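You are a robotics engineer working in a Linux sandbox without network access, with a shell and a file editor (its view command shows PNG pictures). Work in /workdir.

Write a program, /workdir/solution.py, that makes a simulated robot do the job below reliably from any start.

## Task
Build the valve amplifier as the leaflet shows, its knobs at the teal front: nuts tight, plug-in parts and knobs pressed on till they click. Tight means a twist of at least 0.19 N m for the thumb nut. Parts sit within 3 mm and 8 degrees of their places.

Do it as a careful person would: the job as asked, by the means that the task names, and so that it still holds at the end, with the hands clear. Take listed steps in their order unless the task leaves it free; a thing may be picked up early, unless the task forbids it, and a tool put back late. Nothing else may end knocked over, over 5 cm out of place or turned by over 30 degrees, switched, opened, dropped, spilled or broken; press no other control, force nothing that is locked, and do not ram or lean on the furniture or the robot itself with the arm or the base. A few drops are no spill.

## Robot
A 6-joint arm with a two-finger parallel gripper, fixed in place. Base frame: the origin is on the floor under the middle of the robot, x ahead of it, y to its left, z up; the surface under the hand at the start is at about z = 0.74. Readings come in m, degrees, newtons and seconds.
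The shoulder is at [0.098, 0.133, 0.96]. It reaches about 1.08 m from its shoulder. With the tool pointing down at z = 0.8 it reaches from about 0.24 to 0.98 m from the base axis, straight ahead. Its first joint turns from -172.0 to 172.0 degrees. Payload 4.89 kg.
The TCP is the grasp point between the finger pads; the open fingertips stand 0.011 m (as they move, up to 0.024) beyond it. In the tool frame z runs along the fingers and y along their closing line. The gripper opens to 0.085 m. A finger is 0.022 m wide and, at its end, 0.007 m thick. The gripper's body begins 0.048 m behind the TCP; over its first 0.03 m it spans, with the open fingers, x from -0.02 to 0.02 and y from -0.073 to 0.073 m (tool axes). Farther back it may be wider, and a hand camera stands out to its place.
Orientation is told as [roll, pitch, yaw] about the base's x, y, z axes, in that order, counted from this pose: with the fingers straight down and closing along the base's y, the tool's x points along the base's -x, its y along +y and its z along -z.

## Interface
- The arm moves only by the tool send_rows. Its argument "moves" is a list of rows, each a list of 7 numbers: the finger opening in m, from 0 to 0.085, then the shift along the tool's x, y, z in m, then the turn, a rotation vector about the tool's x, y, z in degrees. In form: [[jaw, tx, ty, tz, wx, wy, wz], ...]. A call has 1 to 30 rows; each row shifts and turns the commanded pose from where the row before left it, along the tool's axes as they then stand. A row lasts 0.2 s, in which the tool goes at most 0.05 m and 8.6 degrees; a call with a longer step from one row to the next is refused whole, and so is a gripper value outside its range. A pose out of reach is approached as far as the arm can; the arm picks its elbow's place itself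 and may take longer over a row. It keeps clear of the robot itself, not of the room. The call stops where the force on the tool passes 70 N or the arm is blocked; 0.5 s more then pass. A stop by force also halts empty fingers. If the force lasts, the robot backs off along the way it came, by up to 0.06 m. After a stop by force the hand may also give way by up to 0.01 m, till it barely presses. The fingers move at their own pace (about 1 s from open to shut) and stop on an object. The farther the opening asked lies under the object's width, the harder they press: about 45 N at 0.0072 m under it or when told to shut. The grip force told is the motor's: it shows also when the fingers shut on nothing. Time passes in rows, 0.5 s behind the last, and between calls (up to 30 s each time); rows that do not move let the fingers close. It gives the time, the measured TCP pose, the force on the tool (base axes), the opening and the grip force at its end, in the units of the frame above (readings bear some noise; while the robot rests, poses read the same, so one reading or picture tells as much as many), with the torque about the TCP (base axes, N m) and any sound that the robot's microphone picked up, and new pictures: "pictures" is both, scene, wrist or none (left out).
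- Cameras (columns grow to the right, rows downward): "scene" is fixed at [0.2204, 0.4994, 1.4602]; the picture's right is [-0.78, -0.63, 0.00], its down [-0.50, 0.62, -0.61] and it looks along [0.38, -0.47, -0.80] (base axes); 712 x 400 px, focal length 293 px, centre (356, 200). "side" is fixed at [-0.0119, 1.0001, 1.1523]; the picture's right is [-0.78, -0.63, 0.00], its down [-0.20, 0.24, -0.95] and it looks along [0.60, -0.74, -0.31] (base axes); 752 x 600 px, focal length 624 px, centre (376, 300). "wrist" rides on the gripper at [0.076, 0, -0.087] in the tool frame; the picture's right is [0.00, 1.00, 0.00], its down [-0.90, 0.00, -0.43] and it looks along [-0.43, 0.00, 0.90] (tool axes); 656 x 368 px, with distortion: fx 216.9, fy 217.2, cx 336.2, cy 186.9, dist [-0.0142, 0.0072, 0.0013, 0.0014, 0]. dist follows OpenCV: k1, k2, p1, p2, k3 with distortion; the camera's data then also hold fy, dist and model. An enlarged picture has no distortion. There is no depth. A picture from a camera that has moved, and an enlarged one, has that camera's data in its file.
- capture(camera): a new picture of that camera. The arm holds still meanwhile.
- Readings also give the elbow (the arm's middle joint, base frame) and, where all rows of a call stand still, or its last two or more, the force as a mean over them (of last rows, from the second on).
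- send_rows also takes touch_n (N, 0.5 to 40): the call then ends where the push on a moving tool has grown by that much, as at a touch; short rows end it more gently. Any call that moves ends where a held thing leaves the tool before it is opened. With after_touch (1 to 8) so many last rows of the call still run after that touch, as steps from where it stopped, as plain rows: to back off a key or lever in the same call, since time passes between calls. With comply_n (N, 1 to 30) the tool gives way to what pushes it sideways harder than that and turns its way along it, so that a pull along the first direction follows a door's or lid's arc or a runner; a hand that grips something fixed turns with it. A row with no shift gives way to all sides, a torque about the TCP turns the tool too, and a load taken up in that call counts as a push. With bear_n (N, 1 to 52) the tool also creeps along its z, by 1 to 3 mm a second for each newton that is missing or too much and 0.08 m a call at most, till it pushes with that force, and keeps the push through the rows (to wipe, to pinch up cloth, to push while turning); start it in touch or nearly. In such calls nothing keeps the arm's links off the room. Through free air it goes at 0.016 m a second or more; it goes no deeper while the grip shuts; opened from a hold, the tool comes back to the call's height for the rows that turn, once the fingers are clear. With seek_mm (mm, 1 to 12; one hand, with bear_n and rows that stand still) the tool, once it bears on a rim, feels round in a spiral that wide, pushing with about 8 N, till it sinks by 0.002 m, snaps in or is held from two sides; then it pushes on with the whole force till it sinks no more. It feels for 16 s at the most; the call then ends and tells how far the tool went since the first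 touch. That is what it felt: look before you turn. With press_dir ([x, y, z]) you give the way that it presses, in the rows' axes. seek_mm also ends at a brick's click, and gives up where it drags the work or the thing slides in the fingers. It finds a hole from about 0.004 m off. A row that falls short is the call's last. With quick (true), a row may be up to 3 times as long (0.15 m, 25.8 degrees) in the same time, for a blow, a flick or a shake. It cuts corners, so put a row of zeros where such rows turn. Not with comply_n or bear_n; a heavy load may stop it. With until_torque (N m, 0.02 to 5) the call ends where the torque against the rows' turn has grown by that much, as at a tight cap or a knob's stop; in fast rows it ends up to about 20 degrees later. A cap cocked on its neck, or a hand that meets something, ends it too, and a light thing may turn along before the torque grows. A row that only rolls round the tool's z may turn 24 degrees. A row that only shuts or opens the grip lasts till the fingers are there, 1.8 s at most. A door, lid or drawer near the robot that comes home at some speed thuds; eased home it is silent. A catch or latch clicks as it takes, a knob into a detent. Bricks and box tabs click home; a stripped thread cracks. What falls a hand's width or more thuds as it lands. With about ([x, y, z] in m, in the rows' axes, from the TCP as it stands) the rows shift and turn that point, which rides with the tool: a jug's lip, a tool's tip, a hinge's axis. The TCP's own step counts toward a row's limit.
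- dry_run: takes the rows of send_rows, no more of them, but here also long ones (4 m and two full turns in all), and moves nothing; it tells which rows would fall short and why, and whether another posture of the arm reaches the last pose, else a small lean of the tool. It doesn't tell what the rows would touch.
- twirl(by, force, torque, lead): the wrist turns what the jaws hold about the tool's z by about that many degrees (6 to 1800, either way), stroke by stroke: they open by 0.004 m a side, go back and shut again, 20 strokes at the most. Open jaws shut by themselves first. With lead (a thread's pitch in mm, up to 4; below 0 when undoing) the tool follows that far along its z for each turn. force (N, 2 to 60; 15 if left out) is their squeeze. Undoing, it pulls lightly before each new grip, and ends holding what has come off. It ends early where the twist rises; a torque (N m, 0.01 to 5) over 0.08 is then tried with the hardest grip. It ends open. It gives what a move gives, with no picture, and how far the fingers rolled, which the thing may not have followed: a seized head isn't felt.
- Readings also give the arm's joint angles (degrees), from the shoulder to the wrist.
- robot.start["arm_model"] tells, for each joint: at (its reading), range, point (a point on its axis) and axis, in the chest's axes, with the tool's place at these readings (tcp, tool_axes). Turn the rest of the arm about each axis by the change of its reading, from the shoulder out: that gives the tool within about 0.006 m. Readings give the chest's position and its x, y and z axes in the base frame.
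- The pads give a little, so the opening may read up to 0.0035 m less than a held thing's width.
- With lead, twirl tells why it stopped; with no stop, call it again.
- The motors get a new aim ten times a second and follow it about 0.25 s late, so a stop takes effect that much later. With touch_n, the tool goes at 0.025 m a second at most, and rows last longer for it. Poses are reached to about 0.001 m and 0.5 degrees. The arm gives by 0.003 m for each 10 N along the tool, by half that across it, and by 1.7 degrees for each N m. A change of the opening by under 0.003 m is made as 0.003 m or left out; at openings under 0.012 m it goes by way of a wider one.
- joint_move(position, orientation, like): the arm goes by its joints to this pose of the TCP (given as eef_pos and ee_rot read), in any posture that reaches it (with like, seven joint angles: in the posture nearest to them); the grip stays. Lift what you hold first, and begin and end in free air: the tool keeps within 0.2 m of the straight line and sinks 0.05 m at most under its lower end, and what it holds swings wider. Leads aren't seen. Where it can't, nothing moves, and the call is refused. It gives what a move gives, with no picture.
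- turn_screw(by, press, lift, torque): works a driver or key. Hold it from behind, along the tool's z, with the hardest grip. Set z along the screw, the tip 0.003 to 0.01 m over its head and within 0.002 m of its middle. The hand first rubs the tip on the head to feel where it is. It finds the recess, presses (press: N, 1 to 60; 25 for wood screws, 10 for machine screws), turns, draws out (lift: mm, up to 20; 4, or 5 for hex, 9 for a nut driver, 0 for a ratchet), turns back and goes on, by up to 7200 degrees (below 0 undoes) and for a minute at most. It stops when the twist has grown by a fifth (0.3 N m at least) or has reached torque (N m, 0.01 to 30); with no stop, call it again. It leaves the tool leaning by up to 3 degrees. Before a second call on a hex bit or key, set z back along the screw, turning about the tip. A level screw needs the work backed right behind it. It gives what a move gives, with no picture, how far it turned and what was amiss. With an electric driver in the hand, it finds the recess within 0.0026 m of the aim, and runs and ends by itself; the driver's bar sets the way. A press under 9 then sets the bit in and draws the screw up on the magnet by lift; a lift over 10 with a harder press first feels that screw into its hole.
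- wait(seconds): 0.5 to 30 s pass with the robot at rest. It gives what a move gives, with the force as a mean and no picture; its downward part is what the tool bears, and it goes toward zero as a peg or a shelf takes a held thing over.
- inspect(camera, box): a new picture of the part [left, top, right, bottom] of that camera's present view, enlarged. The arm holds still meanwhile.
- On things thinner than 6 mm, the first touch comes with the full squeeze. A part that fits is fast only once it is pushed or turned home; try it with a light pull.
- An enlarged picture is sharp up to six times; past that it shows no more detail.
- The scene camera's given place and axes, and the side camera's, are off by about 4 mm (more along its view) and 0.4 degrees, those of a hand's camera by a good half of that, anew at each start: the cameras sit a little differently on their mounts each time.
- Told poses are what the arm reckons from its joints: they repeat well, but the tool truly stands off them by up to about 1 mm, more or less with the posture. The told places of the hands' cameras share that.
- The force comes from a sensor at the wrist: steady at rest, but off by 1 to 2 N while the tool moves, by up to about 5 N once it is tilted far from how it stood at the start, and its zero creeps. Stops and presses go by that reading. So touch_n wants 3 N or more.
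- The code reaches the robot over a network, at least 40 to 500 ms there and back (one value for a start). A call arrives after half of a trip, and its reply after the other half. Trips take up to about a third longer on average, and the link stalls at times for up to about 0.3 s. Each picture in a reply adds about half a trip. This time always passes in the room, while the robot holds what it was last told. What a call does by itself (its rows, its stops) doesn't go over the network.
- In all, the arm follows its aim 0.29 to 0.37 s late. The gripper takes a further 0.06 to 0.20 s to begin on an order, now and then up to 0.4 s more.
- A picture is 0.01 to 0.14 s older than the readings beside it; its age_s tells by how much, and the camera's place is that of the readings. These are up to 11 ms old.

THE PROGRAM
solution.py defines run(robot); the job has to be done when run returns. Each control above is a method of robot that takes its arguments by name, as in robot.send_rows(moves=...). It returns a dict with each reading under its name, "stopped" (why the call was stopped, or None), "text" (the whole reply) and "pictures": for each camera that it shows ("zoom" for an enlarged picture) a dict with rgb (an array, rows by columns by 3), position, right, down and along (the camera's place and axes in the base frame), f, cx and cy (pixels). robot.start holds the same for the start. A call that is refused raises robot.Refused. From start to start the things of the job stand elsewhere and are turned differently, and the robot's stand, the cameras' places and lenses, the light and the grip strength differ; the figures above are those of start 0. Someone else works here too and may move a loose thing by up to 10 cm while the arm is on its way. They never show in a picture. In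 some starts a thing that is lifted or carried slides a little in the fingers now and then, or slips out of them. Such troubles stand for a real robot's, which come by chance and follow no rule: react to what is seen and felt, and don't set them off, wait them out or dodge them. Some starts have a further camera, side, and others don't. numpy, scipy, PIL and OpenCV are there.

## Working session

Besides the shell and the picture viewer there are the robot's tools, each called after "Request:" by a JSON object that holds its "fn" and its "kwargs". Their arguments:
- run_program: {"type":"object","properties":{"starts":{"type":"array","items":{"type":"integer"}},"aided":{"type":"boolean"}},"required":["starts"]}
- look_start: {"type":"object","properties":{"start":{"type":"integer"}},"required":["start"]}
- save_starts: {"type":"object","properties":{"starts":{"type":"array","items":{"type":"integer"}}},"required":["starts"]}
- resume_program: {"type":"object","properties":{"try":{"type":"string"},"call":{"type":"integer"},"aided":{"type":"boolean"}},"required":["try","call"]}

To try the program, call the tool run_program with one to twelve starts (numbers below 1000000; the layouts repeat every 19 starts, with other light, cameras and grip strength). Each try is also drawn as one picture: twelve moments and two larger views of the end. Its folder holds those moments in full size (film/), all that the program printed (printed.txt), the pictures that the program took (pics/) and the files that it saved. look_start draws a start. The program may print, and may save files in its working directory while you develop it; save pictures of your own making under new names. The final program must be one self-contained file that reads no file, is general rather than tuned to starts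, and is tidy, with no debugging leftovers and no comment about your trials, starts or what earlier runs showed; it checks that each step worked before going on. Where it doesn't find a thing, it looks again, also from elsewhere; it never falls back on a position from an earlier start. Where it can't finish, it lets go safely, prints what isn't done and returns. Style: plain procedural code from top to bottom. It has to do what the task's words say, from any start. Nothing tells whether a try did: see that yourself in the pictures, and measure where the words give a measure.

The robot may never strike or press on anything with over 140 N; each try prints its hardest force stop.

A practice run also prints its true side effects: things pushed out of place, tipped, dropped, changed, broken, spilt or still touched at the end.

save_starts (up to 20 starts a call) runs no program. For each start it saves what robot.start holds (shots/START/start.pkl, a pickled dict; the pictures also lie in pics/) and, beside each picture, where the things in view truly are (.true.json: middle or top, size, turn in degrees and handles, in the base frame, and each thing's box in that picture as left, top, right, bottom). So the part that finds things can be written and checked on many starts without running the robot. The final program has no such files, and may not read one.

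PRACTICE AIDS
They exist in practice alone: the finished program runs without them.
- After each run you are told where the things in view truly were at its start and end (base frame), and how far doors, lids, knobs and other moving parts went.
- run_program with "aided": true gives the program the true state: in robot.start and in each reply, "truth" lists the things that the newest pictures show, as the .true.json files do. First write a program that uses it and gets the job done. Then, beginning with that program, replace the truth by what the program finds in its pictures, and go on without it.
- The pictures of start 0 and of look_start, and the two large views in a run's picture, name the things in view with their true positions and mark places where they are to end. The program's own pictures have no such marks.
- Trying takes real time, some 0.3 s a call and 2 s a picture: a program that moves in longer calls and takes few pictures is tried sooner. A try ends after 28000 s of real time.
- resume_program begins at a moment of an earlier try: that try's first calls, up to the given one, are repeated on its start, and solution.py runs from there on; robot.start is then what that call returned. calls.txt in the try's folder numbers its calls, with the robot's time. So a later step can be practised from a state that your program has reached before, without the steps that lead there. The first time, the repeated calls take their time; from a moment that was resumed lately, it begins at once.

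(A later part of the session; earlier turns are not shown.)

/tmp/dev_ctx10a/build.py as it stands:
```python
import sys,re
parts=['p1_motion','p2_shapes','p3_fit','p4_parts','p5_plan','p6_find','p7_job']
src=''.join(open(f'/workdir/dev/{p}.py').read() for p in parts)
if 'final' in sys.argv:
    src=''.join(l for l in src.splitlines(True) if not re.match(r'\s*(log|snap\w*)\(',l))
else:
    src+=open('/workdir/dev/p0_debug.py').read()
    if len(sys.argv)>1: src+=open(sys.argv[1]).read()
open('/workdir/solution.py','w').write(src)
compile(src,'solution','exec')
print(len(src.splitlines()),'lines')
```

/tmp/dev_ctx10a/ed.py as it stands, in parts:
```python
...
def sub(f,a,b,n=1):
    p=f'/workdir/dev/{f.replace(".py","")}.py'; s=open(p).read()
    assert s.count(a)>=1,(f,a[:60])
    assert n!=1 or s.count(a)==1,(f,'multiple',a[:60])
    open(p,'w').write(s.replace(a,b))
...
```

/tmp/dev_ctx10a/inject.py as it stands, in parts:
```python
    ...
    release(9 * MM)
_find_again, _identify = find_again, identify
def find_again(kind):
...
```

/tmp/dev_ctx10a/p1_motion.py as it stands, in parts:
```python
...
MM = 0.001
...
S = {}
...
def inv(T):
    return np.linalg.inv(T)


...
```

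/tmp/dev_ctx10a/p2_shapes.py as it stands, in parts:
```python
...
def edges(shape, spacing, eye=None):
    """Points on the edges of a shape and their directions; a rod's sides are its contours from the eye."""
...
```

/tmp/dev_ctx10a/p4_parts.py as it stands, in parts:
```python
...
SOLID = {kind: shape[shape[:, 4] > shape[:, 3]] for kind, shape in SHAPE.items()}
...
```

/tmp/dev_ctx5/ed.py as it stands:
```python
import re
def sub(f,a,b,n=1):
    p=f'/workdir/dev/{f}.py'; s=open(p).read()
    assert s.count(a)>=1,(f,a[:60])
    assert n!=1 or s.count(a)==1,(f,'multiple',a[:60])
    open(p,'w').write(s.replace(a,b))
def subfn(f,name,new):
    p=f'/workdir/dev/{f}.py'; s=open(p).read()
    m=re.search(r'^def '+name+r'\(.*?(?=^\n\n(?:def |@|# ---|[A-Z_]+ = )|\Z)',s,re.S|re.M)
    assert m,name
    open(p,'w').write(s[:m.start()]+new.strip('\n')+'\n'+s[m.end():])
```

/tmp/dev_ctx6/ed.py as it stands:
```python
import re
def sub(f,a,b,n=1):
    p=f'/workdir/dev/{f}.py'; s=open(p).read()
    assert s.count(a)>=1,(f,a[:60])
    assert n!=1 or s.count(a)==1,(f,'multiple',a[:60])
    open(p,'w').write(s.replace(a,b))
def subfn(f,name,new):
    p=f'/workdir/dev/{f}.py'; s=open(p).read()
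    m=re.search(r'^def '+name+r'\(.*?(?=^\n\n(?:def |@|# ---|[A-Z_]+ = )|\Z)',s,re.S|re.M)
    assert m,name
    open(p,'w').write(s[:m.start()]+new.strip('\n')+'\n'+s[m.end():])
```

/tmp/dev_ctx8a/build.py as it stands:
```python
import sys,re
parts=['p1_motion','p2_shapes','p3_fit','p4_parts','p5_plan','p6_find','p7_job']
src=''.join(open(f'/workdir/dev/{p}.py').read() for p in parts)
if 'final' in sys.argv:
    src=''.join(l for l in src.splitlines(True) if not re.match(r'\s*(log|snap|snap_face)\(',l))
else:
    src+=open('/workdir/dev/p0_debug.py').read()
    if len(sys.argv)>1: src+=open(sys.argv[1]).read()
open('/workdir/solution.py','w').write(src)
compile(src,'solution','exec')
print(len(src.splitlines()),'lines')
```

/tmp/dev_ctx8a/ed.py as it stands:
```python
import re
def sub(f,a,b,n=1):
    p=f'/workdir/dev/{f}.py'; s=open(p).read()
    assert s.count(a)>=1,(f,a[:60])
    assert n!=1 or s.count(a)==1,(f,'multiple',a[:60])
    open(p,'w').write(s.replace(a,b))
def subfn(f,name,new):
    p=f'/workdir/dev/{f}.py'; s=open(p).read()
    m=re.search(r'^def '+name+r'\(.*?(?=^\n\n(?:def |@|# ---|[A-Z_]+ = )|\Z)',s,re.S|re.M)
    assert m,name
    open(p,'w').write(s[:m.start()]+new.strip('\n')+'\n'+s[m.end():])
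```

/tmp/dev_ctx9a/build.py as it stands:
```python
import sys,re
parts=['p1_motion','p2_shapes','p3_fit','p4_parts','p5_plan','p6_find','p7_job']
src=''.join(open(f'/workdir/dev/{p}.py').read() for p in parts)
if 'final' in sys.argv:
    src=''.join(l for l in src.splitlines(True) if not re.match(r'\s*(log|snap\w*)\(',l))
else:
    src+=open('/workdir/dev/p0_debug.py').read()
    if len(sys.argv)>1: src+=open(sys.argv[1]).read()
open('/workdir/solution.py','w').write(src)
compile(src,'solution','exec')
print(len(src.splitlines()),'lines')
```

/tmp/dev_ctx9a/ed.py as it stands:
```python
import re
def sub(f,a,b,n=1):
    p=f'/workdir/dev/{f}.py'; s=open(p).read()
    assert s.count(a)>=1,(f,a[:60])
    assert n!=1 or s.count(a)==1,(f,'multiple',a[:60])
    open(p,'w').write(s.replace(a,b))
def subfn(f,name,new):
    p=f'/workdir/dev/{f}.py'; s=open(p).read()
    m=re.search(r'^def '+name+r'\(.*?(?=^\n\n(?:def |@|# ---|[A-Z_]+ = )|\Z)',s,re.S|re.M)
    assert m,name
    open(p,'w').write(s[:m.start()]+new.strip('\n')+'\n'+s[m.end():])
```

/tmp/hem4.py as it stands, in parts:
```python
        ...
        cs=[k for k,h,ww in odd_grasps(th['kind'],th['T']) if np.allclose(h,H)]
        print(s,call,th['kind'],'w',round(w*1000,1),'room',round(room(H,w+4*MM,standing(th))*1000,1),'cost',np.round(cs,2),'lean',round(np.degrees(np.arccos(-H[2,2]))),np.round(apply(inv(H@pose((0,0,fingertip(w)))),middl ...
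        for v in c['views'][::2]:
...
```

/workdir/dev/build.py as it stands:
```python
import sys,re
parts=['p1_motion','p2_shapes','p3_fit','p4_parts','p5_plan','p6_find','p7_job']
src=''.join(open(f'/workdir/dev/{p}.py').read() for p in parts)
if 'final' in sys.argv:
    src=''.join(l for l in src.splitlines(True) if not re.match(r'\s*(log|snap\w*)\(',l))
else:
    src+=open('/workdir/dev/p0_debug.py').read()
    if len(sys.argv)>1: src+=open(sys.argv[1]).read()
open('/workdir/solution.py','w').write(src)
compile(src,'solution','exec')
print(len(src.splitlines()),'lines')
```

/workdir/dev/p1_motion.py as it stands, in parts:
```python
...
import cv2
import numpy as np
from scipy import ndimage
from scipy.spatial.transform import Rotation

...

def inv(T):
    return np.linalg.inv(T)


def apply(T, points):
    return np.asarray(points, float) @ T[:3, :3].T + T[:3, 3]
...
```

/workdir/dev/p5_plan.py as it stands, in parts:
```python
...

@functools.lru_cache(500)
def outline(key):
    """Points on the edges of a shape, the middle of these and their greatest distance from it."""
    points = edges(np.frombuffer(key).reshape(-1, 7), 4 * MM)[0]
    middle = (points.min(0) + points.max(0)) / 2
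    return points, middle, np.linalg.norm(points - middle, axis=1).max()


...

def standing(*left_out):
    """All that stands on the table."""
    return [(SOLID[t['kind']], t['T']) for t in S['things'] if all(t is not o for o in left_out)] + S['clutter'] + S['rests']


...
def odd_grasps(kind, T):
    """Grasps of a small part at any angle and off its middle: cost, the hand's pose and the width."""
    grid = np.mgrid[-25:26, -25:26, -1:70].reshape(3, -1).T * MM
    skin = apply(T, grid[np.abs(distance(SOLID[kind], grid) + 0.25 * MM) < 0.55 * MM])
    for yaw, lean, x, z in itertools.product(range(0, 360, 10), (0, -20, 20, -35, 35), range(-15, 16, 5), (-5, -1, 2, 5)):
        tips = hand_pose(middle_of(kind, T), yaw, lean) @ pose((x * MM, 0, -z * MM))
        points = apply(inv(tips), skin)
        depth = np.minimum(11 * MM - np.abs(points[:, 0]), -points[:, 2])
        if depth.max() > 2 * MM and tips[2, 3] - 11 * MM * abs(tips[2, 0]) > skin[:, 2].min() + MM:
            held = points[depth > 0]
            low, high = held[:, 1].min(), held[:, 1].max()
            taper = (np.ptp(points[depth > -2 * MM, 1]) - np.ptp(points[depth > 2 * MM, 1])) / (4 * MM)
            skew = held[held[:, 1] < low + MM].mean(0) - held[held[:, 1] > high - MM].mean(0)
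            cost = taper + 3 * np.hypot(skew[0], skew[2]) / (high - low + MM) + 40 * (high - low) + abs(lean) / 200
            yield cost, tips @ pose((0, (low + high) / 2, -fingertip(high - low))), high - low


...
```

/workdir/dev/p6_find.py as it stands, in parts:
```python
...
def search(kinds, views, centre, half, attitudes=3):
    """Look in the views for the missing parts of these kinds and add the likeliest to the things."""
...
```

```bash
cd /workdir; cat dev/p2_shapes.py dev/p3_fit.py
```

```text
# ---------------------------------------------------------------- shapes
# A shape is an array of upright prisms: form, x, y, bottom, top, half width, half depth.
# A prism without height is an outline drawn on a face. A bulb is a glass tube with a dome, and hides nothing.

BOX, ROD, BULB = range(3)


def box(x, y, bottom, top, width, depth):
    return [BOX, x * MM, y * MM, bottom * MM, top * MM, width * MM / 2, depth * MM / 2]


def rod(x, y, bottom, top, diameter, form=ROD):
    return [form] + box(x, y, bottom, top, diameter, diameter)[1:]


def edges(shape, spacing, eye=None):
    """Points on the edges of a shape and their directions; a rod's sides are its contours from the eye."""
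    points, ways = [], []
    for form, x, y, bottom, top, a, b in shape:
        if form != BOX:
            n = max(12, int(2 * np.pi * a / spacing))
            angle = np.arange(n) * 2 * np.pi / n
            rim, way = a * np.c_[np.cos(angle), np.sin(angle)], np.c_[-np.sin(angle), np.cos(angle)]
            if eye is None:
                posts = rim[::max(1, n // 8)]
            else:
                angle = np.arctan2(eye[1] - y, eye[0] - x) + np.arccos(min(1, a / np.hypot(eye[0] - x, eye[1] - y))) * np.array([-1, 1])
                posts = a * np.c_[np.cos(angle), np.sin(angle)]
        else:
            posts = np.array([[-a, -b], [a, -b], [a, b], [-a, b]])
            sides = np.roll(posts, -1, 0) - posts
            counts = np.maximum(2, (np.abs(sides).max(1) / spacing).astype(int))
            rim = np.vstack([p + np.outer((np.arange(n) + 0.5) / n, s) for p, s, n in zip(posts, sides, counts)])
            way = np.repeat(unit(sides), counts, 0)
        if form == BULB and eye is not None:
            sight = unit(eye - (x, y, top))
            across = unit(np.cross(sight, UP) + 1e-9)
            plane = np.array([across, np.cross(sight, across)])
            dome = rim @ plane + sight * a * a / np.linalg.norm(eye - (x, y, top))
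            points.append(dome[dome[:, 2] > 0] + (x, y, top))
            ways.append((way @ plane)[dome[:, 2] > 0])
        for z in {bottom} if form == BULB else {bottom, top}:
            points.append(np.c_[rim + (x, y), np.full(len(rim), z)])
            ways.append(np.c_[way, np.zeros(len(rim))])
        levels = np.linspace(bottom, top, int((top - bottom) / spacing) + 2)
        levels = levels if eye is None else levels[1:-1]
        points.append(np.c_[np.tile(posts + (x, y), (len(levels), 1)), np.repeat(levels, len(posts))])
        ways.append(np.tile(UP, (len(levels) * len(posts), 1)))
    return np.vstack(points), np.vstack(ways)


def distance(shape, points):
    """How far each point is outside the shape."""
    is_round, x, y, bottom, top, a, b = shape.T[:, :, None]
    u, v = np.abs(points[:, 0] - x), np.abs(points[:, 1] - y)
    u, v = np.where(is_round, np.hypot(u, v), u) - a, np.where(is_round, -1, v - b)
    w = np.maximum(bottom - points[:, 2], points[:, 2] - top)
    outside = np.sqrt(np.maximum(u, 0) ** 2 + np.maximum(v, 0) ** 2 + np.maximum(w, 0) ** 2)
    return (outside + np.minimum(np.maximum(np.maximum(u, v), w), 0)).min(0)


def hidden(shape, points, eye, margin=-0.2 * MM):
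    """Which points the shape, grown by the margin, hides from the eye."""
    is_round, x, y, bottom, top, a, b = shape[(shape[:, 4] - shape[:, 3] > -2 * margin) & (shape[:, 0] != BULB)].T[:, :, None]
    ray = eye - points + 1e-9
    u, v = points[:, 0] - x, points[:, 1] - y
    enter, leave = 0.0, 1.0
    for low, high, k in ((-a - u, a - u, 0), (-b - v, b - v, 1), (bottom - points[:, 2], top - points[:, 2], 2)):
        one, other = (low - margin) / ray[:, k], (high + margin) / ray[:, k]
        enter, leave = np.maximum(enter, np.minimum(one, other)), np.minimum(leave, np.maximum(one, other))
    t = np.clip(-(u * ray[:, 0] + v * ray[:, 1]) / (ray[:, 0] ** 2 + ray[:, 1] ** 2), enter, leave)
    through = np.hypot(u + t * ray[:, 0], v + t * ray[:, 1]) < a + margin
    return ((enter < leave) & (through | (is_round == 0))).any(0)


def fingertip(opening):
    """How far the fingertips stand beyond the grasp point."""
    return np.sqrt(0.0575 ** 2 - (opening / 2 - 0.0055) ** 2) - 0.033


def hand_shape(opening):
    """The gripper in the tool frame, pads first."""
    tip, gap = fingertip(opening) / MM, opening / MM / 2
    fingers = [box(0, side * (gap + thick / 2), tip - start, tip - end, wide, thick)
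               for wide, thick, start, end in ((22, 7, 38, 0), (15, 14, 38, 6), (22, 21, 38, 26), (28, 34, 58, 38))
               for side in (-1, 1)]
    return np.array(fingers + [box(0, 0, -60, -47, 36, 2 * min(gap + 46, 76)), box(0, 0, -95, -60, 40, 2 * min(gap + 56, 74)),
                               rod(0, 0, -175, -100, 84), box(-43, 0, -119, -81, 25, 35), box(81, 0, -115, -81, 35, 32),
                               box(50, 0, -126, -100, 30, 14)])


# ---------------------------------------------------------------- fitting shapes to pictures

def camera_of(view):
    return view['told'] @ S['twist'] if view['on_hand'] else view['told']


def project(view, points):
    """Pixels and depths of points in the base frame."""
    local = apply(inv(camera_of(view)), points)
    depth = np.maximum(local[..., 2:], 1e-3)
    return local[..., :2] / depth * view['f'] + view['centre'], depth[..., 0]


def locate(view, pixels, height):
    """The points at this height that the pixels show."""
    camera = camera_of(view)
    flat = (np.asarray(pixels, float) - view['centre']) / view['f']
    ray = np.concatenate([flat, np.ones_like(flat[..., :1])], -1) @ camera[:3, :3].T
    return camera[:3, 3] + ray * (height - camera[2, 3]) / np.minimum(ray[..., 2:], -1e-3)


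def sample(image, pixels):
    pixels = np.asarray(pixels, np.float32)
    grid = pixels if pixels.ndim == 3 else pixels[None]
    return cv2.remap(image, grid, None, cv2.INTER_LINEAR, borderMode=cv2.BORDER_REPLICATE).reshape(pixels.shape[:-1] + image.shape[2:])


def in_sight(view, points, others=(), border=3):
    """Which points are inside the picture and hidden neither by the hand nor by the other things."""
    pixels, depth = project(view, points)
    seen = (depth > 0.02) & np.all((pixels > border) & (pixels < np.array(view['rgb'].shape[1::-1]) - 1 - border), 1)
    eye = camera_of(view)[:3, 3]
    for shape, T in [(hand_shape(view['opening'])[:10], view['tool']), *others]:
        seen[seen] = ~hidden(shape, apply(inv(T), points[seen]), apply(inv(T), eye), 0.6 * MM)
    return seen


def visible_edges(shape, T, view, others=(), pixels_apart=5):
    eye = apply(inv(T), camera_of(view)[:3, 3])
    points, ways = edges(shape, pixels_apart * np.linalg.norm(eye) / view['f'], eye)
    keep = ~hidden(shape, points, eye) & in_sight(view, apply(T, points), others)
    return points[keep], ways[keep]


def normals(view, points, ways):
    """The directions in the picture that cross edges at these points."""
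    return unit(project(view, points + 1e-4 * ways)[0] - project(view, points)[0] + 1e-9)[:, ::-1] * (1, -1)


def find_edges(view, points, ways, reach):
    """For each edge point the nearest clear edge of the picture: its normal, offset and strength."""
    pixels, normal = project(view, points)[0], normals(view, points, ways)
    along = normal[:, ::-1] * (-1, 1)
    steps = np.arange(-np.ceil(2 * reach) - 2, np.ceil(2 * reach) + 2.1, 0.5)
    line = pixels[:, None] + steps[:, None] * normal[:, None]
    profile = sum(sample(view['smooth'], line + k * along[:, None]) for k in (-2, 0, 2)) / 3
    slope = np.linalg.norm(profile[:, 2:] - profile[:, :-2], axis=2)
    before, here, after = slope[:, :-2], slope[:, 1:-1], slope[:, 2:]
    strength = np.where((here >= before) & (here > after), here ** 2 / (here ** 2 + (2.5 * view['grain']) ** 2), 0)
    offset = steps[2:-2] + 0.25 * (before - after) / np.minimum(before - 2 * here + after, -1e-6)
    best = (np.arange(len(points)), (strength * here ** 0.25 * np.exp(-0.5 * (steps[2:-2] / reach) ** 2)).argmax(1))
    return normal, np.where(strength[best] > 0, offset[best], 99), strength[best]


def slide_onto_edges(shape, T, views, reach, others):
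    """From a grid of level shifts and turns, the pose in which a shape's edges best meet those of the pictures."""
    steps = np.linspace(-reach, reach, 2 * int(reach / (0.5 * MM)) + 1)
    shifts = np.array(list(itertools.product(steps, steps, [0])))
    middle = pose(apply(T, outline(shape.tobytes())[1]))
    turned = [middle @ yawed((0, 0, 0), yaw) @ inv(middle) @ T for yaw in np.linspace(-9, 9, 7)]
    merit = np.tile(-0.03 * np.linalg.norm(shifts, axis=1) / reach, (len(turned), 1))
    for view in views:
        points, ways = visible_edges(shape, T, view, others)
        points, ways = points[::len(points) // 150 + 1], ways[::len(points) // 150 + 1]
        for row, U in zip(merit, turned if len(points) else []):
            pixels, depth = project(view, apply(U, points) + shifts[:, None])
            across = normals(view, apply(U, points), ways @ U[:3, :3].T) * max(1, 0.35 * MM * view['f'] / depth.mean())
            jump = ((sample(view['smooth'], pixels + across) - sample(view['smooth'], pixels - across)) ** 2).sum(2)
            row += (jump / (jump + (8 * view['grain']) ** 2)).mean(1)
    turn, shift = np.unravel_index(merit.argmax(), merit.shape)
    return pose(shifts[shift]) @ turned[turn]


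def fit(shape, T, views, slack, reach=3 * MM, others=(), pivot=None, calibrate=False):
    """Move a shape till its edges lie on those of the pictures. Gives the pose and the share of edges found.

    slack tells how far it may go along (mm) and about (degrees) the axes of the pivot, which else is level and
    lies in its middle. With calibrate, the hand camera's place on its mount is corrected too.
    """
    pivot = inv(T) @ (pose(apply(T, outline(shape.tobytes())[1])) if pivot is None else pivot)
    prior = np.diag((np.r_[slack, np.zeros(6)] + 1e-4) ** -2.0)
    if calibrate:
        prior[6:, 6:] = S['certainty']
    scale = np.tile(np.repeat([MM, np.pi / 180], 3), 2)
    moved, score = np.zeros(12), 0.0
    for shrink in (1, 1, 0.7, 0.5, 0.35, 0.25, 0.15, 0.1, 0, 0, 0):
        if shrink in (1, 0.25):
            seen = [visible_edges(shape, T, view, others) for view in views]
        lhs, rhs, found = prior.copy(), -prior @ moved, []
        for view, (points, ways) in zip(views, seen):
            if len(points) < 8:
                continue
            local_from_shape = inv(camera_of(view)) @ T
            local = apply(local_from_shape, points)
            width = max(1.0, shrink * reach * view['f'] / np.median(local[:, 2]))
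            normal, offset, strength = find_edges(view, apply(T, points), ways @ T[:3, :3].T, width)
            push = np.c_[normal, -(normal * local[:, :2]).sum(1) / local[:, 2]] * view['f'] / local[:, 2:]
            own = push @ (local_from_shape @ pivot)[:3, :3]
            jacobian = np.c_[own, np.cross(apply(inv(pivot), points), own), -push, -np.cross(local, push)] * scale
            weight = strength * np.maximum(0, 1 - (offset / (2 * width)) ** 2) ** 2 / (4 * width ** 2)
            lhs += jacobian.T @ (jacobian * weight[:, None])
            rhs += jacobian.T @ (weight * offset)
            found.append(strength * (np.abs(offset) < 1.3))
        if not found:
            return T, 0.0
        step = np.linalg.solve(lhs, rhs)
        moved += step
        T = T @ pivot @ pose(step[:3] * MM, step[3:6]) @ inv(pivot)
        if calibrate:
            S['twist'] = S['twist'] @ pose(step[6:9] * MM, step[9:])
        score = np.concatenate(found).mean()
    if calibrate:
        S['certainty'] = np.linalg.inv(np.linalg.inv(lhs)[6:, 6:])
    return T, score


def make_view(picture, on_hand):
    """A picture without distortion, with what fitting needs."""
    rgb = picture['rgb']
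    if 'dist' in picture:
        lens = lambda fy: np.array([[picture['f'], 0, picture['cx']], [0, fy, picture['cy']], [0, 0, 1]])
        rgb = cv2.undistort(rgb, lens(picture['fy']), np.array(picture['dist']), None, lens(picture['f']))
    smooth = cv2.GaussianBlur(np.sqrt(rgb.astype(np.float32) + 10), (0, 0), 0.8)
    told = told_camera(picture)
    return {'rgb': rgb, 'smooth': smooth, 'grain': np.median(np.linalg.norm(np.diff(smooth, axis=1), axis=2)) + 0.02,
            'f': picture['f'], 'centre': np.array([picture['cx'], picture['cy']]), 'told': told, 'on_hand': on_hand,
            'tool': told @ inv(S['mount']) if on_hand else S['tool'], 'opening': S['reply']['width']}
```

```bash
cd /workdir; python3 - <<'E'
exec(open('/workdir/dev/ed.py').read())
sub('p5_plan',"+ 40 * (high - low) + abs(lean) / 200","+ 40 * (high - low) + abs(lean) / 200 + abs(x) / 50")
s=open('/workdir/dev/inject.py').read()
s=s[:s.index('_find_again, _identify')]
open('/workdir/dev/inject.py','w').write(s)
s=open('/tmp/hem4.py').read().replace("np.arccos(-H[2,2])","np.arccos(np.clip(-H[2,2],-1,1))")
open('/tmp/hem4.py','w').write(s)
E
cat dev/ed.py; cat dev/rv.py | head -20; python3 dev/build.py; (OMP_NUM_THREADS=1 python3 /tmp/hem4.py 0 > /tmp/h0.txt 2>&1 &  OMP_NUM_THREADS=1 python3 /tmp/hem4.py 1 > /tmp/h1.txt 2>&1; wait); cat /tmp/h0.txt /tmp/h1.txt
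```

```text
import re
def sub(f,a,b,n=1):
    p=f'/workdir/dev/{f.replace(".py","")}.py'; s=open(p).read()
    assert s.count(a)>=1,(f,a[:60])
    assert n!=1 or s.count(a)==1,(f,'multiple',a[:60])
    open(p,'w').write(s.replace(a,b))
def subfn(f,name,new):
    p=f'/workdir/dev/{f.replace(".py","")}.py'; s=open(p).read()
    m=re.search(r'^def '+name+r'\(.*?(?=^\n\n(?:def |@|# ---|[A-Z_]+ = )|\Z)',s,re.S|re.M)
    assert m,name
    open(p,'w').write(s[:m.start()]+new.strip('\n')+'\n'+s[m.end():])
# dev: rebuild views from a run's pictures
import json,glob,pickle
exec(open('/workdir/dev/devlib.py').read())
exec(open('/workdir/dev/p7_job.py').read())
log=lambda *a:None
snap=lambda *a:None
snap_face=lambda *a:None
def load_state(run,call):
    fs=sorted(glob.glob(f'/workdir/runs/{run}/S_*.pkl'),key=lambda f:int(f.split('_')[-1][:-4]))
    fs=[f for f in fs if int(f.split('_')[-1][:-4])<=call] or fs[:1]
    S.update(pickle.load(open(fs[-1],'rb')))
def pic_of(run,call):
    calls=[int(l.split()[0]) for l in open(f'/workdir/runs/{run}/calls.txt') if 'inspect' in l]
    fs=sorted(glob.glob(f'/workdir/runs/{run}/pics/*_zoom.png'),key=lambda f:int(f.split('/')[-1].split('_')[0]))
    return fs[calls.index(call)]
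def load_view(run,call,opening=0.085):
    f=pic_of(run,call)
    j=json.load(open(f[:-3]+'json'))
    j['rgb']=cv2.imread(f)[...,::-1].copy()
    S['reply']={'width':opening}
1895 lines
114 356 relay w 22.4 room 3.2 cost [1.5] lean 0 [ 0. -2.  5.] 16
141 831 nut w 24.1 room -0.2 cost [1.] lean 0 [0. 0. 2.] 16
146 374 regulator w 33.2 room 4.7 cost [1.52] lean 0 [-0. -0.  5.] 9
135 367 regulator w 30.1 room 3.8 cost [1.75] lean 0 [-15.  -1.  -1.] 10
145 477 sleeve w 36.5 room 1.0 cost [2.03] lean 0 [-10.   0.  -1.] 8
148 811 sleeve w 14.3 room 5.5 cost [1.03] lean 35 [-0.  0.  5.] 6
146 631 regulator w 33.5 room 5.2 cost [1.74] lean 0 [-10.   1.   5.] 9
147 910 nut w 24.4 room -0.0 cost [1.03] lean 0 [0. 0. 2.] 16
129 1572 knob w 20.5 room -0.7 cost [1.53] lean 35 [-15.  -0.  -1.] 20
135 1236 knob w 20.0 room 1.7 cost [1.16] lean 0 [-15.   0.   2.] 20
149 176 capacitor w 22.1 room 1.7 cost [1.26] lean 0 [15. -0. -5.] 14
143 822 sleeve w 34.4 room 6.7 cost [1.75] lean 0 [-10.  -0.   2.] 6
```

```bash
cd /workdir; python3 dev/build.py final; awk 'length>120' solution.py | wc -l; awk 'length>130' solution.py | wc -l; awk 'length>125{print FILENAME":"FNR": "length": "$0}' dev/p[1-7]*.py | grep -v ' log('; cat dev/chk.py
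```

```text
1790 lines
76
22
dev/p1_motion.py:116: 133:     chain = np.array([end + k * (elbow - end) for k in (0.45, 0.3, 0.15, 0)] + [(end + wrist) / 2, wrist, centre, centre + 0.07 * z])
dev/p2_shapes.py:29: 136:                 angle = np.arctan2(eye[1] - y, eye[0] - x) + np.arccos(min(1, a / np.hypot(eye[0] - x, eye[1] - y))) * np.array([-1, 1])
dev/p2_shapes.py:66: 126:     is_round, x, y, bottom, top, a, b = shape[(shape[:, 4] - shape[:, 3] > -2 * margin) & (shape[:, 0] != BULB)].T[:, :, None]
dev/p2_shapes.py:89: 126:     return np.array(fingers + [box(0, 0, -60, -47, 36, 2 * min(gap + 46, 76)), box(0, 0, -95, -60, 40, 2 * min(gap + 56, 74)),
dev/p3_fit.py:27: 135:     return cv2.remap(image, grid, None, cv2.INTER_LINEAR, borderMode=cv2.BORDER_REPLICATE).reshape(pixels.shape[:-1] + image.shape[2:])
dev/p4_parts.py:31: 126:     'valve': [rod(0, 0, 8, 53, 21.9, BULB), rod(0, 0, 17.7, 18.3, 19), rod(0, 0, 46.3, 46.9, 19), rod(0, 0, 55.5, 55.5, 15.5),
dev/p5_plan.py:42: 131:     return min([(arm[1][:, 2] - S['table']).min()] + [distance(shape, apply(inv(U), arm[1])).min() for shape, U in others]) - 0.085
dev/p5_plan.py:71: 138:         if all(min(gap(shape, P @ G, others), lowest(shape, P @ G)) > (0.003 if near else 0.015) for P in checked for shape, G in bodies):
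dev/p5_plan.py:201: 130:     return {0: (0, -90 * np.sign(T[2, 0]), 0), 1: (90 * np.sign(T[2, 1]), 0, 0), 2: UPRIGHT if T[2, 2] > 0 else UPSIDE_DOWN}[axis]
dev/p5_plan.py:294: 129:     costs = 4 * np.linalg.norm(spots - near, axis=1) + 0.04 / np.clip(clear - need + 0.02, 0.01, 0.08) + 3 * np.abs(radius - 0.6)
dev/p5_plan.py:311: 127:     """Grasp, width, goal and whether that is the seat; if not, it is a pose on the table that brings the part nearer to it."""
dev/p5_plan.py:329: 136:             inward = [(goal, cost) for goal, cost in on_table(squared_up(T), 30) if goal[:3, 2] @ unit(S['shoulder'] - goal[:3, 3]) > 0]
dev/p5_plan.py:348: 129:             cost = taper + 3 * np.hypot(skew[0], skew[2]) / (high - low + MM) + 40 * (high - low) + abs(lean) / 200 + abs(x) / 50
dev/p5_plan.py:358: 129:     goals = sorted(free_poses(thing, turn_of(T), T[:3, 3], 30), key=lambda item: item[1] + np.linalg.norm((item[0] - T)[:3, :3]))
dev/p6_find.py:15: 128:     'chassis': ('grey', ''), 'board': ('green', ''), 'plate': ('dark', ''), 'holder': ('wood', 'dull'), 'hem': ('grey', 'tape'),
dev/p6_find.py:68: 128:     grid = T[:3, 3] + np.linspace(MM, 8 * MM, 29)[:, None, None] * T[:3, 2] + np.linspace(-7 * MM, 7 * MM, 29)[:, None] * across
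dev/p6_find.py:159: 128:     return [(best[i, j], yawed((*(corner + CELL * np.array([i, j])), floor), yaws[np.argmax([s[i, j] for s in scores])]) @ rest)
dev/p6_find.py:185: 128:             fits.append(fit(SHAPE[kind], slide_onto_edges(SHAPE[kind], start, views, 6 * MM, others), views, slack, MM, others))
dev/p6_find.py:194: 141:     tops = [apply(T, (x, y, deck[4]))[2] for deck, T in decks for x, y, _ in [apply(inv(T), point)] if abs(x) < deck[5] and abs(y) < deck[6]]
dev/p6_find.py:219: 127:     values = sum(weight * sample(mask, hub + scale * rim) for scale, weight in ((0.5, 0.5), (1 - margin, 1), (1 + margin, -1)))
dev/p6_find.py:224: 130:     """Poses at any slant near a point in which a part's outline meets that of the colours, by a random search; the best first."""
dev/p6_find.py:241: 127:     return [unrolled(kind, pose(centre, turn) @ pose(-middle)) for centre, turn in zip(centres, turns.as_rotvec(degrees=True))]
dev/p6_find.py:252: 131:     """The poses near a point of a valve that has fallen into a free socket: upright, or leaning on the rim of the plate's hole."""
dev/p6_find.py:308: 132:             if near and not overlaps(kind, T, others) and (kind not in BLOCKS + ROUND or read_map('workplace', middle_of(kind, T))):
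dev/p6_find.py:309: 130:                 T, score = settle(kind, T, near, 6 * MM if kind in BIG else 4 * MM, either_way=kind in (*MARKS, 'relay', 'valve'))
dev/p6_find.py:310: 133:                 found.append((merit_of(kind, T, near, score + 0.6 * match) - 0.3 * np.linalg.norm((T[:3, 3] - centre)[:2]), kind, T))
dev/p6_find.py:315: 126:     """Give a view the colour 'fresh': a part's colours where an earlier picture from the same place showed something else."""
dev/p6_find.py:322: 134:         old['kind'] == thing['kind'] != kind and np.linalg.norm((old['T'] - thing['T'])[:3, 3]) < 8 * MM for old in earlier['stock'])]
dev/p6_find.py:339: 127:         misses = sum(old['kind'] == kind and np.linalg.norm(middle_of(kind, old['T']) - point) < 0.015 for old in S['refuted'])
dev/p6_find.py:349: 133:         others = [(SOLID[thing['kind']], thing['T']) for thing in S['things'] if thing['kind'] in BIG] if kind in BIG else standing()
dev/p6_find.py:355: 140:             S['things'].append({'kind': kind, 'T': T, 'seat': None, 'known': attitudes == 1 and kind in ('sleeve', 'nut', 'knob', 'valve')})
dev/p6_find.py:366: 127:     found = [(fit(SHAPE['valve'], T, showing(views, T[:3, 3]), (1, 1, 0, 0, 0, 0), 2 * MM, standing())[1], T) for T in holes()]
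dev/p6_find.py:385: 129:         T = yawed(T[:3, 3], heading(T[:3, 0]) + (180 if apply(inv(T), centre)[1] > 0 else 0)) @ pose((0, -9 * MM, 0), (60, 0, 0))
dev/p6_find.py:416: 133:                       for row in range(0, len(blob), 3) for run, in ndimage.find_objects(ndimage.label(blob[row:row + 3].any(0))[0])]
dev/p6_find.py:417: 129:             clutter.append((np.array(strips), pose((*(S['corner'] + CELL * np.array([rows.start, columns.start])), S['table']))))
dev/p7_job.py:86: 126:             thing['T'] = fit(SHAPE[thing['kind']], thing['T'], showing(views, thing['T'][:3, 3], 6), slack, calibrate=True)[0]
dev/p7_job.py:134: 127:     """Look for a part that has gone: by what has changed since earlier pictures, the nearest first, or else by its colours."""
dev/p7_job.py:136: 137:     tiles = sorted(S['tiles'], key=lambda view: np.linalg.norm(locate(view, np.array(view['rgb'].shape[1::-1]) / 2, S['table']) - point))
dev/p7_job.py:161: 127:     """The parts of this kind that are still to be used, the best to begin with first; they are looked for if none is known."""
dev/p7_job.py:180: 127:     T, score = kind == 'valve' and settle_in_holder(T, views) or settle(kind, T, views, 4 * MM, others, either_way, close=True)
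dev/p7_job.py:213: 131:         poses = [viewpoint(point, heading(-T[:3, 2]) + off, lean, height, slant) for off in (0, -25, 25) for height in (0.15, 0.19)
dev/p7_job.py:255: 138:     fits = [fit(shape, pads @ pose(turn=(0, swing, 0)) @ inv(pads) @ view['tool'] @ start, [view], slack, pivot=pads) for swing in swings]
dev/p7_job.py:280: 126:     if np.linalg.norm((grasp - planned @ G)[:3, 3]) > 6 * MM or room(grasp, opening, standing(thing)) < spare()[1] - 1.5 * MM:
dev/p7_job.py:294: 127:     S['held'], S['width'], S['grip'] = thing, reply['width'], inv(G @ pose(miss[:3, 3] * (1, 0, 1), turn_of(miss) * (0, 1, 0)))
dev/p7_job.py:348: 133:     awkward = thing['kind'] == 'valve' or gap(SOLID[thing['kind']], origin, [(SOLID[t['kind']], t['T']) for t in mounted()]) < 5 * MM
dev/p7_job.py:360: 138:         options = [raised(hover @ pose((x, y, 0)), z) for x in (0, -0.06, 0.06) for y in (-0.17, -0.12, 0.12, 0.17) for z in (0.03, 0.08)]
dev/p7_job.py:361: 154:         options = [T for T in options if room(T, S['width'], standing(thing)) > 0.01 and gap(SOLID[thing['kind']], T @ S['grip'], standing(thing)) > 0.01]
dev/p7_job.py:363: 131:         sight = lambda T: in_sight(dict(lens, told=T @ S['mount'], tool=T), points, [(SOLID[thing['kind']], T @ S['grip'])]).mean()
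dev/p7_job.py:535: 133:              tint=np.array([85.0, 115.0, 140.0]), twist=np.eye(4), certainty=np.diag(np.array([1.5, 1.5, 4, 0.4, 0.4, 0.4]) ** -2.0),
import pickle,glob
exec(open('/workdir/dev/rv.py').read())
for n in range(19):
    d=pickle.load(open(glob.glob(f'/workdir/runs/01[12]_start{n}/data.pkl')[0],'rb')); s=pickle.load(open(f'/tmp/sv{n}.pkl','rb'))
    bad=[]
    for u in d['truth']:
        c=[t for t in s['things'] if t['kind'] in u['name']]
        e=min(np.linalg.norm((middle_of(t['kind'],t['T'])-u['centre'])[:2]) for t in c)*1000
        if e>5: bad.append((u['name'],round(e)))
    odd=[(t['kind'],round(np.linalg.norm(t['T'][:3,3]-s['centre']),2),t['known']) for t in s['things'] if t['kind'] in('nut','knob','sleeve','valve') and (not upright(t['T']) or np.linalg.norm(t['T'][:3,3]-s['centre'])>0.48 or not t['known'])]
    if bad or odd: print(n,bad,odd,len(s['clutter']))
```

```bash
cd /workdir; cp -r dev /tmp/dev_ctx11a; awk 'length>120{print FILENAME":"FNR": "$0}' dev/p[1-7]*.py | grep -v ' log(' | sed 's#dev/##' | awk '{ if (length($0)>0) print }' | cut -c1-175
```

```text
p1_motion.py:116:     chain = np.array([end + k * (elbow - end) for k in (0.45, 0.3, 0.15, 0)] + [(end + wrist) / 2, wrist, centre, centre + 0.07 * z])
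p2_shapes.py:29:                 angle = np.arctan2(eye[1] - y, eye[0] - x) + np.arccos(min(1, a / np.hypot(eye[0] - x, eye[1] - y))) * np.array([-1, 1])
p2_shapes.py:66:     is_round, x, y, bottom, top, a, b = shape[(shape[:, 4] - shape[:, 3] > -2 * margin) & (shape[:, 0] != BULB)].T[:, :, None]
p2_shapes.py:89:     return np.array(fingers + [box(0, 0, -60, -47, 36, 2 * min(gap + 46, 76)), box(0, 0, -95, -60, 40, 2 * min(gap + 56, 74)),
p3_fit.py:27:     return cv2.remap(image, grid, None, cv2.INTER_LINEAR, borderMode=cv2.BORDER_REPLICATE).reshape(pixels.shape[:-1] + image.shape[2:])
p4_parts.py:17:              + [box(x, y, low, 5, w + rim, d + rim) for x, y, w, d in FRAMES.values() for low, rim in ((0, 5.6), (5, 0.8))]
p4_parts.py:22:              + [rod(x, y, 0, 0, size) for places, size in ((STUDS, 7.4), (SHAFTS, 9), (SOCKETS, 26)) for x, y in places],
p4_parts.py:31:     'valve': [rod(0, 0, 8, 53, 21.9, BULB), rod(0, 0, 17.7, 18.3, 19), rod(0, 0, 46.3, 46.9, 19), rod(0, 0, 55.5, 55.5, 15.5),
p4_parts.py:45: COUNT = {'chassis': 1, 'board': 1, 'plate': 1, 'holder': 1, 'capacitor': 2, 'transformer': 1, 'regulator': 1, 'relay': 1,
p4_parts.py:59:     'board': [(x, y, tip, 26.8, 26.8) for x, y in SOCKETS for tip in (7, 12)] + [(*SHAFTS[k], 27, 6, 6) for k in (0, 2)],
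p5_plan.py:34:     return [(SOLID[t['kind']], t['T']) for t in S['things'] if all(t is not o for o in left_out)] + S['clutter'] + S['rests']
p5_plan.py:42:     return min([(arm[1][:, 2] - S['table']).min()] + [distance(shape, apply(inv(U), arm[1])).min() for shape, U in others]) - 0.085
p5_plan.py:68:         if way is None or any(arm_room(P, others) < -0.01 for P in itertools.dropwhile(lambda P: not solve_arm(P), way)):
p5_plan.py:71:         if all(min(gap(shape, P @ G, others), lowest(shape, P @ G)) > (0.003 if near else 0.015) for P in checked for shape, G in bodies):
p5_plan.py:79:     if S['held'] and (reply['width'] < max(S['width'] - 5 * MM, S['width'] / 3) or 'left the tool' in str(reply['stopped'])):
p5_plan.py:176:         poses = [viewpoint(point, outward + turn, lean, height), viewpoint(point, outward + turn / 2, 15, height + 0.04),
p5_plan.py:201:     return {0: (0, -90 * np.sign(T[2, 0]), 0), 1: (90 * np.sign(T[2, 1]), 0, 0), 2: UPRIGHT if T[2, 2] > 0 else UPSIDE_DOWN}[axis]
p5_plan.py:255:         if level and bite(kind, G, width) > 1.2 * MM and solve_arm(raised(T @ G, 0.1)) and solve_arm(drawn_back(T, G, 0.06)):
p5_plan.py:272:         options += [(cost + effort + 8 * (2 + (T @ G)[2, 2] + (goal @ G)[2, 2]) + 0.2 * turning(goal @ G), G, width, goal)
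p5_plan.py:294:     costs = 4 * np.linalg.norm(spots - near, axis=1) + 0.04 / np.clip(clear - need + 0.02, 0.01, 0.08) + 3 * np.abs(radius - 0.6)
p5_plan.py:298:         if clear[k] > need and 0.36 < radius[k] < 0.86 and all(np.linalg.norm(spots[k] - spot) > 0.06 for spot in taken):
p5_plan.py:301:                 poses = [T for T in poses if read_map('bare', apply(T, rim)).all() and gap(SOLID[kind], T, others) > 8 * MM]
p5_plan.py:311:     """Grasp, width, goal and whether that is the seat; if not, it is a pose on the table that brings the part nearer to it."""
p5_plan.py:329:             inward = [(goal, cost) for goal, cost in on_table(squared_up(T), 30) if goal[:3, 2] @ unit(S['shoulder'] - goal[:3, 3]) > 0]
p5_plan.py:339:     for yaw, lean, x, z in itertools.product(range(0, 360, 10), (0, -20, 20, -35, 35), range(-15, 16, 5), (-5, -1, 2, 5)):
p5_plan.py:348:             cost = taper + 3 * np.hypot(skew[0], skew[2]) / (high - low + MM) + 40 * (high - low) + abs(lean) / 200 + abs(x) / 50
p5_plan.py:357:             options.append((cost + 2 * MM / (free + 2 * MM) + 0.1 * S['doubt'] * S['dice'].random(), inv(T) @ hand, width))
p5_plan.py:358:     goals = sorted(free_poses(thing, turn_of(T), T[:3, 3], 30), key=lambda item: item[1] + np.linalg.norm((item[0] - T)[:3, :3]))
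p6_find.py:15:     'chassis': ('grey', ''), 'board': ('green', ''), 'plate': ('dark', ''), 'holder': ('wood', 'dull'), 'hem': ('grey', 'tape'),
p6_find.py:43:         view['hsv'] = cv2.cvtColor(np.float32((view['smooth'] ** 2 - 7) * (0.638, 0.844, 1) / S['tint']), cv2.COLOR_RGB2HSV)
p6_find.py:47:         view[name] = ((hue - h0) % 360 <= h1 - h0) & (saturation >= s0) & (saturation <= s1) & (value >= v0) & (value < v1)
p6_find.py:68:     grid = T[:3, 3] + np.linspace(MM, 8 * MM, 29)[:, None, None] * T[:3, 2] + np.linspace(-7 * MM, 7 * MM, 29)[:, None] * across
p6_find.py:159:     return [(best[i, j], yawed((*(corner + CELL * np.array([i, j])), floor), yaws[np.argmax([s[i, j] for s in scores])]) @ rest)
p6_find.py:185:             fits.append(fit(SHAPE[kind], slide_onto_edges(SHAPE[kind], start, views, 6 * MM, others), views, slack, MM, others))
p6_find.py:194:     tops = [apply(T, (x, y, deck[4]))[2] for deck, T in decks for x, y, _ in [apply(inv(T), point)] if abs(x) < deck[5] and abs(y) < deck[6]]
p6_find.py:219:     values = sum(weight * sample(mask, hub + scale * rim) for scale, weight in ((0.5, 0.5), (1 - margin, 1), (1 + margin, -1)))
p6_find.py:224:     """Poses at any slant near a point in which a part's outline meets that of the colours, by a random search; the best first."""
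p6_find.py:233:         centres, turns = centres[parents] + 0.6 * radius * noise[:, :3], Rotation.from_rotvec(noise[:, 3:]) * turns[parents]
p6_find.py:236:         misfit = np.maximum(-afloat, 0.2 * np.minimum(afloat, 1)) + 0.02 * np.linalg.norm(centres - point, axis=1) / radius
p6_find.py:241:     return [unrolled(kind, pose(centre, turn) @ pose(-middle)) for centre, turn in zip(centres, turns.as_rotvec(degrees=True))]
p6_find.py:252:     """The poses near a point of a valve that has fallen into a free socket: upright, or leaning on the rim of the plate's hole."""
p6_find.py:283:     points = np.vstack([middle_of(kind, T), (apply(T, outline(SOLID[kind][:1].tobytes())[0][::7]) + middle_of(kind, T)) / 2])
p6_find.py:299:     return score - 0.4 * (1 - paint_seen(kind, T, views, standing() if kind not in BIG else ())) - 0.15 * doubted(kind, T)
p6_find.py:308:             if near and not overlaps(kind, T, others) and (kind not in BLOCKS + ROUND or read_map('workplace', middle_of(kind, T))):
p6_find.py:309:                 T, score = settle(kind, T, near, 6 * MM if kind in BIG else 4 * MM, either_way=kind in (*MARKS, 'relay', 'valve'))
p6_find.py:310:                 found.append((merit_of(kind, T, near, score + 0.6 * match) - 0.3 * np.linalg.norm((T[:3, 3] - centre)[:2]), kind, T))
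p6_find.py:315:     """Give a view the colour 'fresh': a part's colours where an earlier picture from the same place showed something else."""
p6_find.py:317:     before = sample(earlier['smooth'], project(earlier, locate(view, np.mgrid[:columns, :rows].T, S['table'] + 0.03))[0])
p6_find.py:322:         old['kind'] == thing['kind'] != kind and np.linalg.norm((old['T'] - thing['T'])[:3, 3]) < 8 * MM for old in earlier['stock'])]
p6_find.py:335:         votes.append(cv2.GaussianBlur((fresh + main) / 2 * count / (count + 0.5), (0, 0), blur) - 0.5 * (level - S['table']))
p6_find.py:339:         misses = sum(old['kind'] == kind and np.linalg.norm(middle_of(kind, old['T']) - point) < 0.015 for old in S['refuted'])
p6_find.py:349:         others = [(SOLID[thing['kind']], thing['T']) for thing in S['things'] if thing['kind'] in BIG] if kind in BIG else standing()
p6_find.py:355:             S['things'].append({'kind': kind, 'T': T, 'seat': None, 'known': attitudes == 1 and kind in ('sleeve', 'nut', 'knob', 'valve')})
p6_find.py:361:     return [thing['T'] @ pose((x * MM, 0, 5 * MM)) for thing in S['things'] if thing['kind'] == 'holder' for x in (-27, 27)]
p6_find.py:366:     found = [(fit(SHAPE['valve'], T, showing(views, T[:3, 3]), (1, 1, 0, 0, 0, 0), 2 * MM, standing())[1], T) for T in holes()]
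p6_find.py:385:         T = yawed(T[:3, 3], heading(T[:3, 0]) + (180 if apply(inv(T), centre)[1] > 0 else 0)) @ pose((0, -9 * MM, 0), (60, 0, 0))
p6_find.py:416:                       for row in range(0, len(blob), 3) for run, in ndimage.find_objects(ndimage.label(blob[row:row + 3].any(0))[0])]
p6_find.py:417:             clutter.append((np.array(strips), pose((*(S['corner'] + CELL * np.array([rows.start, columns.start])), S['table']))))
p7_job.py:86:             thing['T'] = fit(SHAPE[thing['kind']], thing['T'], showing(views, thing['T'][:3, 3], 6), slack, calibrate=True)[0]
p7_job.py:134:     """Look for a part that has gone: by what has changed since earlier pictures, the nearest first, or else by its colours."""
p7_job.py:136:     tiles = sorted(S['tiles'], key=lambda view: np.linalg.norm(locate(view, np.array(view['rgb'].shape[1::-1]) / 2, S['table']) - point))
p7_job.py:161:     """The parts of this kind that are still to be used, the best to begin with first; they are looked for if none is known."""
p7_job.py:180:     T, score = kind == 'valve' and settle_in_holder(T, views) or settle(kind, T, views, 4 * MM, others, either_way, close=True)
p7_job.py:208:     """The relay's pose with its printed face as the top; where no print shows, the likeliest face that can't be seen."""
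p7_job.py:213:         poses = [viewpoint(point, heading(-T[:3, 2]) + off, lean, height, slant) for off in (0, -25, 25) for height in (0.15, 0.19)
p7_job.py:250:     """The held part's pose in the tool frame as the camera sees it, its score, and the score of the pose started from."""
p7_job.py:255:     fits = [fit(shape, pads @ pose(turn=(0, swing, 0)) @ inv(pads) @ view['tool'] @ start, [view], slack, pivot=pads) for swing in swings]
p7_job.py:280:     if np.linalg.norm((grasp - planned @ G)[:3, 3]) > 6 * MM or room(grasp, opening, standing(thing)) < spare()[1] - 1.5 * MM:
p7_job.py:294:     S['held'], S['width'], S['grip'] = thing, reply['width'], inv(G @ pose(miss[:3, 3] * (1, 0, 1), turn_of(miss) * (0, 1, 0)))
p7_job.py:347:     goals = [goal for goal, _ in sorted(free_poses(thing, squared_up(origin), S['tool'][:3, 3]), key=lambda item: item[1])]
p7_job.py:348:     awkward = thing['kind'] == 'valve' or gap(SOLID[thing['kind']], origin, [(SOLID[t['kind']], t['T']) for t in mounted()]) < 5 * MM
p7_job.py:360:         options = [raised(hover @ pose((x, y, 0)), z) for x in (0, -0.06, 0.06) for y in (-0.17, -0.12, 0.12, 0.17) for z in (0.03, 0.08)]
p7_job.py:361:         options = [T for T in options if room(T, S['width'], standing(thing)) > 0.01 and gap(SOLID[thing['kind']], T @ S['grip'], standing(thing)) > 0.01]
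p7_job.py:363:         sight = lambda T: in_sight(dict(lens, told=T @ S['mount'], tool=T), points, [(SOLID[thing['kind']], T @ S['grip'])]).mean()
p7_job.py:534:     S.update(robot=robot, things=[], clutter=[], rests=[], lost={}, refuted=[], held=None, jaw=OPEN, table=0.74, centre=None,
p7_job.py:535:              tint=np.array([85.0, 115.0, 140.0]), twist=np.eye(4), certainty=np.diag(np.array([1.5, 1.5, 4, 0.4, 0.4, 0.4]) ** -2.0),
```

```bash
cd /workdir; python3 - <<'E'
import re,glob
exec(open('/workdir/dev/ed.py').read())
files=sorted(glob.glob('/workdir/dev/p[1-7]_*.py'))
sub('p1_motion',"def inv(T):\n    return np.linalg.inv(T)\n\n\n","")
sub('p1_motion',"import numpy as np\n","import numpy as np\nfrom numpy.linalg import inv, norm\n")
for f in files:
    s=open(f).read()
    assert not re.search(r'(?<![\w.])norm\b(?!\w)',s.replace('import inv, norm','')),f
    s=s.replace('np.linalg.norm(','norm(').replace('np.linalg.inv(','inv(')
    # outline(X.tobytes()) -> outline(X)
    s=re.sub(r'outline\(((?:[^()]|\((?:[^()]|\([^()]*\))*\))*?)\.tobytes\(\)\)',r'outline(\1)',s)
    open(f,'w').write(s)
sub('p5_plan','''@functools.lru_cache(500)
def outline(key):
    """Points on the edges of a shape, the middle of these and their greatest distance from it."""
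    points = edges(np.frombuffer(key).reshape(-1, 7), 4 * MM)[0]
    middle = (points.min(0) + points.max(0)) / 2
    return points, middle, norm(points - middle, axis=1).max()
''','''def outline(shape):
    """Points on the edges of a shape, the middle of these and their greatest distance from it."""
    return kept_outline(shape.tobytes())


@functools.lru_cache(500)
def kept_outline(key):
    points = edges(np.frombuffer(key).reshape(-1, 7), 4 * MM)[0]
    middle = (points.min(0) + points.max(0)) / 2
    return points, middle, norm(points - middle, axis=1).max()
''')
sub('p5_plan','''def standing(*left_out):
    """All that stands on the table."""
    return [(SOLID[t['kind']], t['T']) for t in S['things'] if all(t is not o for o in left_out)] + S['clutter'] + S['rests']
''','''def things_of(*kinds):
    return [thing for thing in S['things'] if thing['kind'] in kinds]


def solids(things):
    return [(SOLID[thing['kind']], thing['T']) for thing in things]


def standing(left_out=None):
    """All that stands on the table."""
    return solids(thing for thing in S['things'] if thing is not left_out) + S['clutter'] + S['rests']
''')
E
grep -n "tobytes" dev/p[1-7]*.py; grep -n "SOLID\[thing\['kind'\]\], thing\['T'\]\|SOLID\[t\['kind'\]\]\|SOLID\[other\|for thing in S\['things'\] if\|standing([^)]*," dev/p[1-7]*.py; grep -n "outline(.*tobytes" dev/*.py | grep -v "^dev/p[1-7]" | cut -c1-120
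```

```text
dev/p5_plan.py:7:    return kept_outline(shape.tobytes())
dev/p5_plan.py:290:        key = np.round(goal @ G + 1e-6, 3).tobytes(), width
dev/p5_plan.py:37:    return [thing for thing in S['things'] if thing['kind'] in kinds]
dev/p5_plan.py:41:    return [(SOLID[thing['kind']], thing['T']) for thing in things]
dev/p5_plan.py:46:    return solids(thing for thing in S['things'] if thing is not left_out) + S['clutter'] + S['rests']
dev/p6_find.py:193:    decks = [(SOLID[thing['kind']][0], thing['T']) for thing in S['things'] if thing['kind'] in BIG]
dev/p6_find.py:321:    moved = [thing for thing in S['things'] if not any(
dev/p6_find.py:346:    found, taken = [], [(SOLID[thing['kind']], thing['T']) for thing in S['things'] if thing['kind'] == 'valve']
dev/p6_find.py:349:        others = [(SOLID[thing['kind']], thing['T']) for thing in S['things'] if thing['kind'] in BIG] if kind in BIG else standing()
dev/p6_find.py:361:    return [thing['T'] @ pose((x * MM, 0, 5 * MM)) for thing in S['things'] if thing['kind'] == 'holder' for x in (-27, 27)]
dev/p6_find.py:374:            holder = next(thing for thing in S['things'] if thing['kind'] == 'holder')
dev/p7_job.py:7:    return [thing for thing in S['things'] if thing['seat'] is not None]
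dev/p7_job.py:81:    big = [thing for thing in S['things'] if thing['kind'] in BIG]
dev/p7_job.py:144:            S['things'] = [thing for thing in S['things'] if thing['kind'] != 'holder']
dev/p7_job.py:162:    known = lambda: [thing for thing in S['things'] if thing['kind'] == kind and thing['seat'] is None]
dev/p7_job.py:188:    seated = [(SOLID[other['kind']], other['T']) for other in mounted() if other['kind'] == kind]
dev/p7_job.py:348:    awkward = thing['kind'] == 'valve' or gap(SOLID[thing['kind']], origin, [(SOLID[t['kind']], t['T']) for t in mounted()]) < 5 * MM
dev/devlib.py:104:    new=inv(v['tool'])@T;d=new@inv(S['seen']);c=outline(SOLID[th['kind']].tobytes())[1]
```

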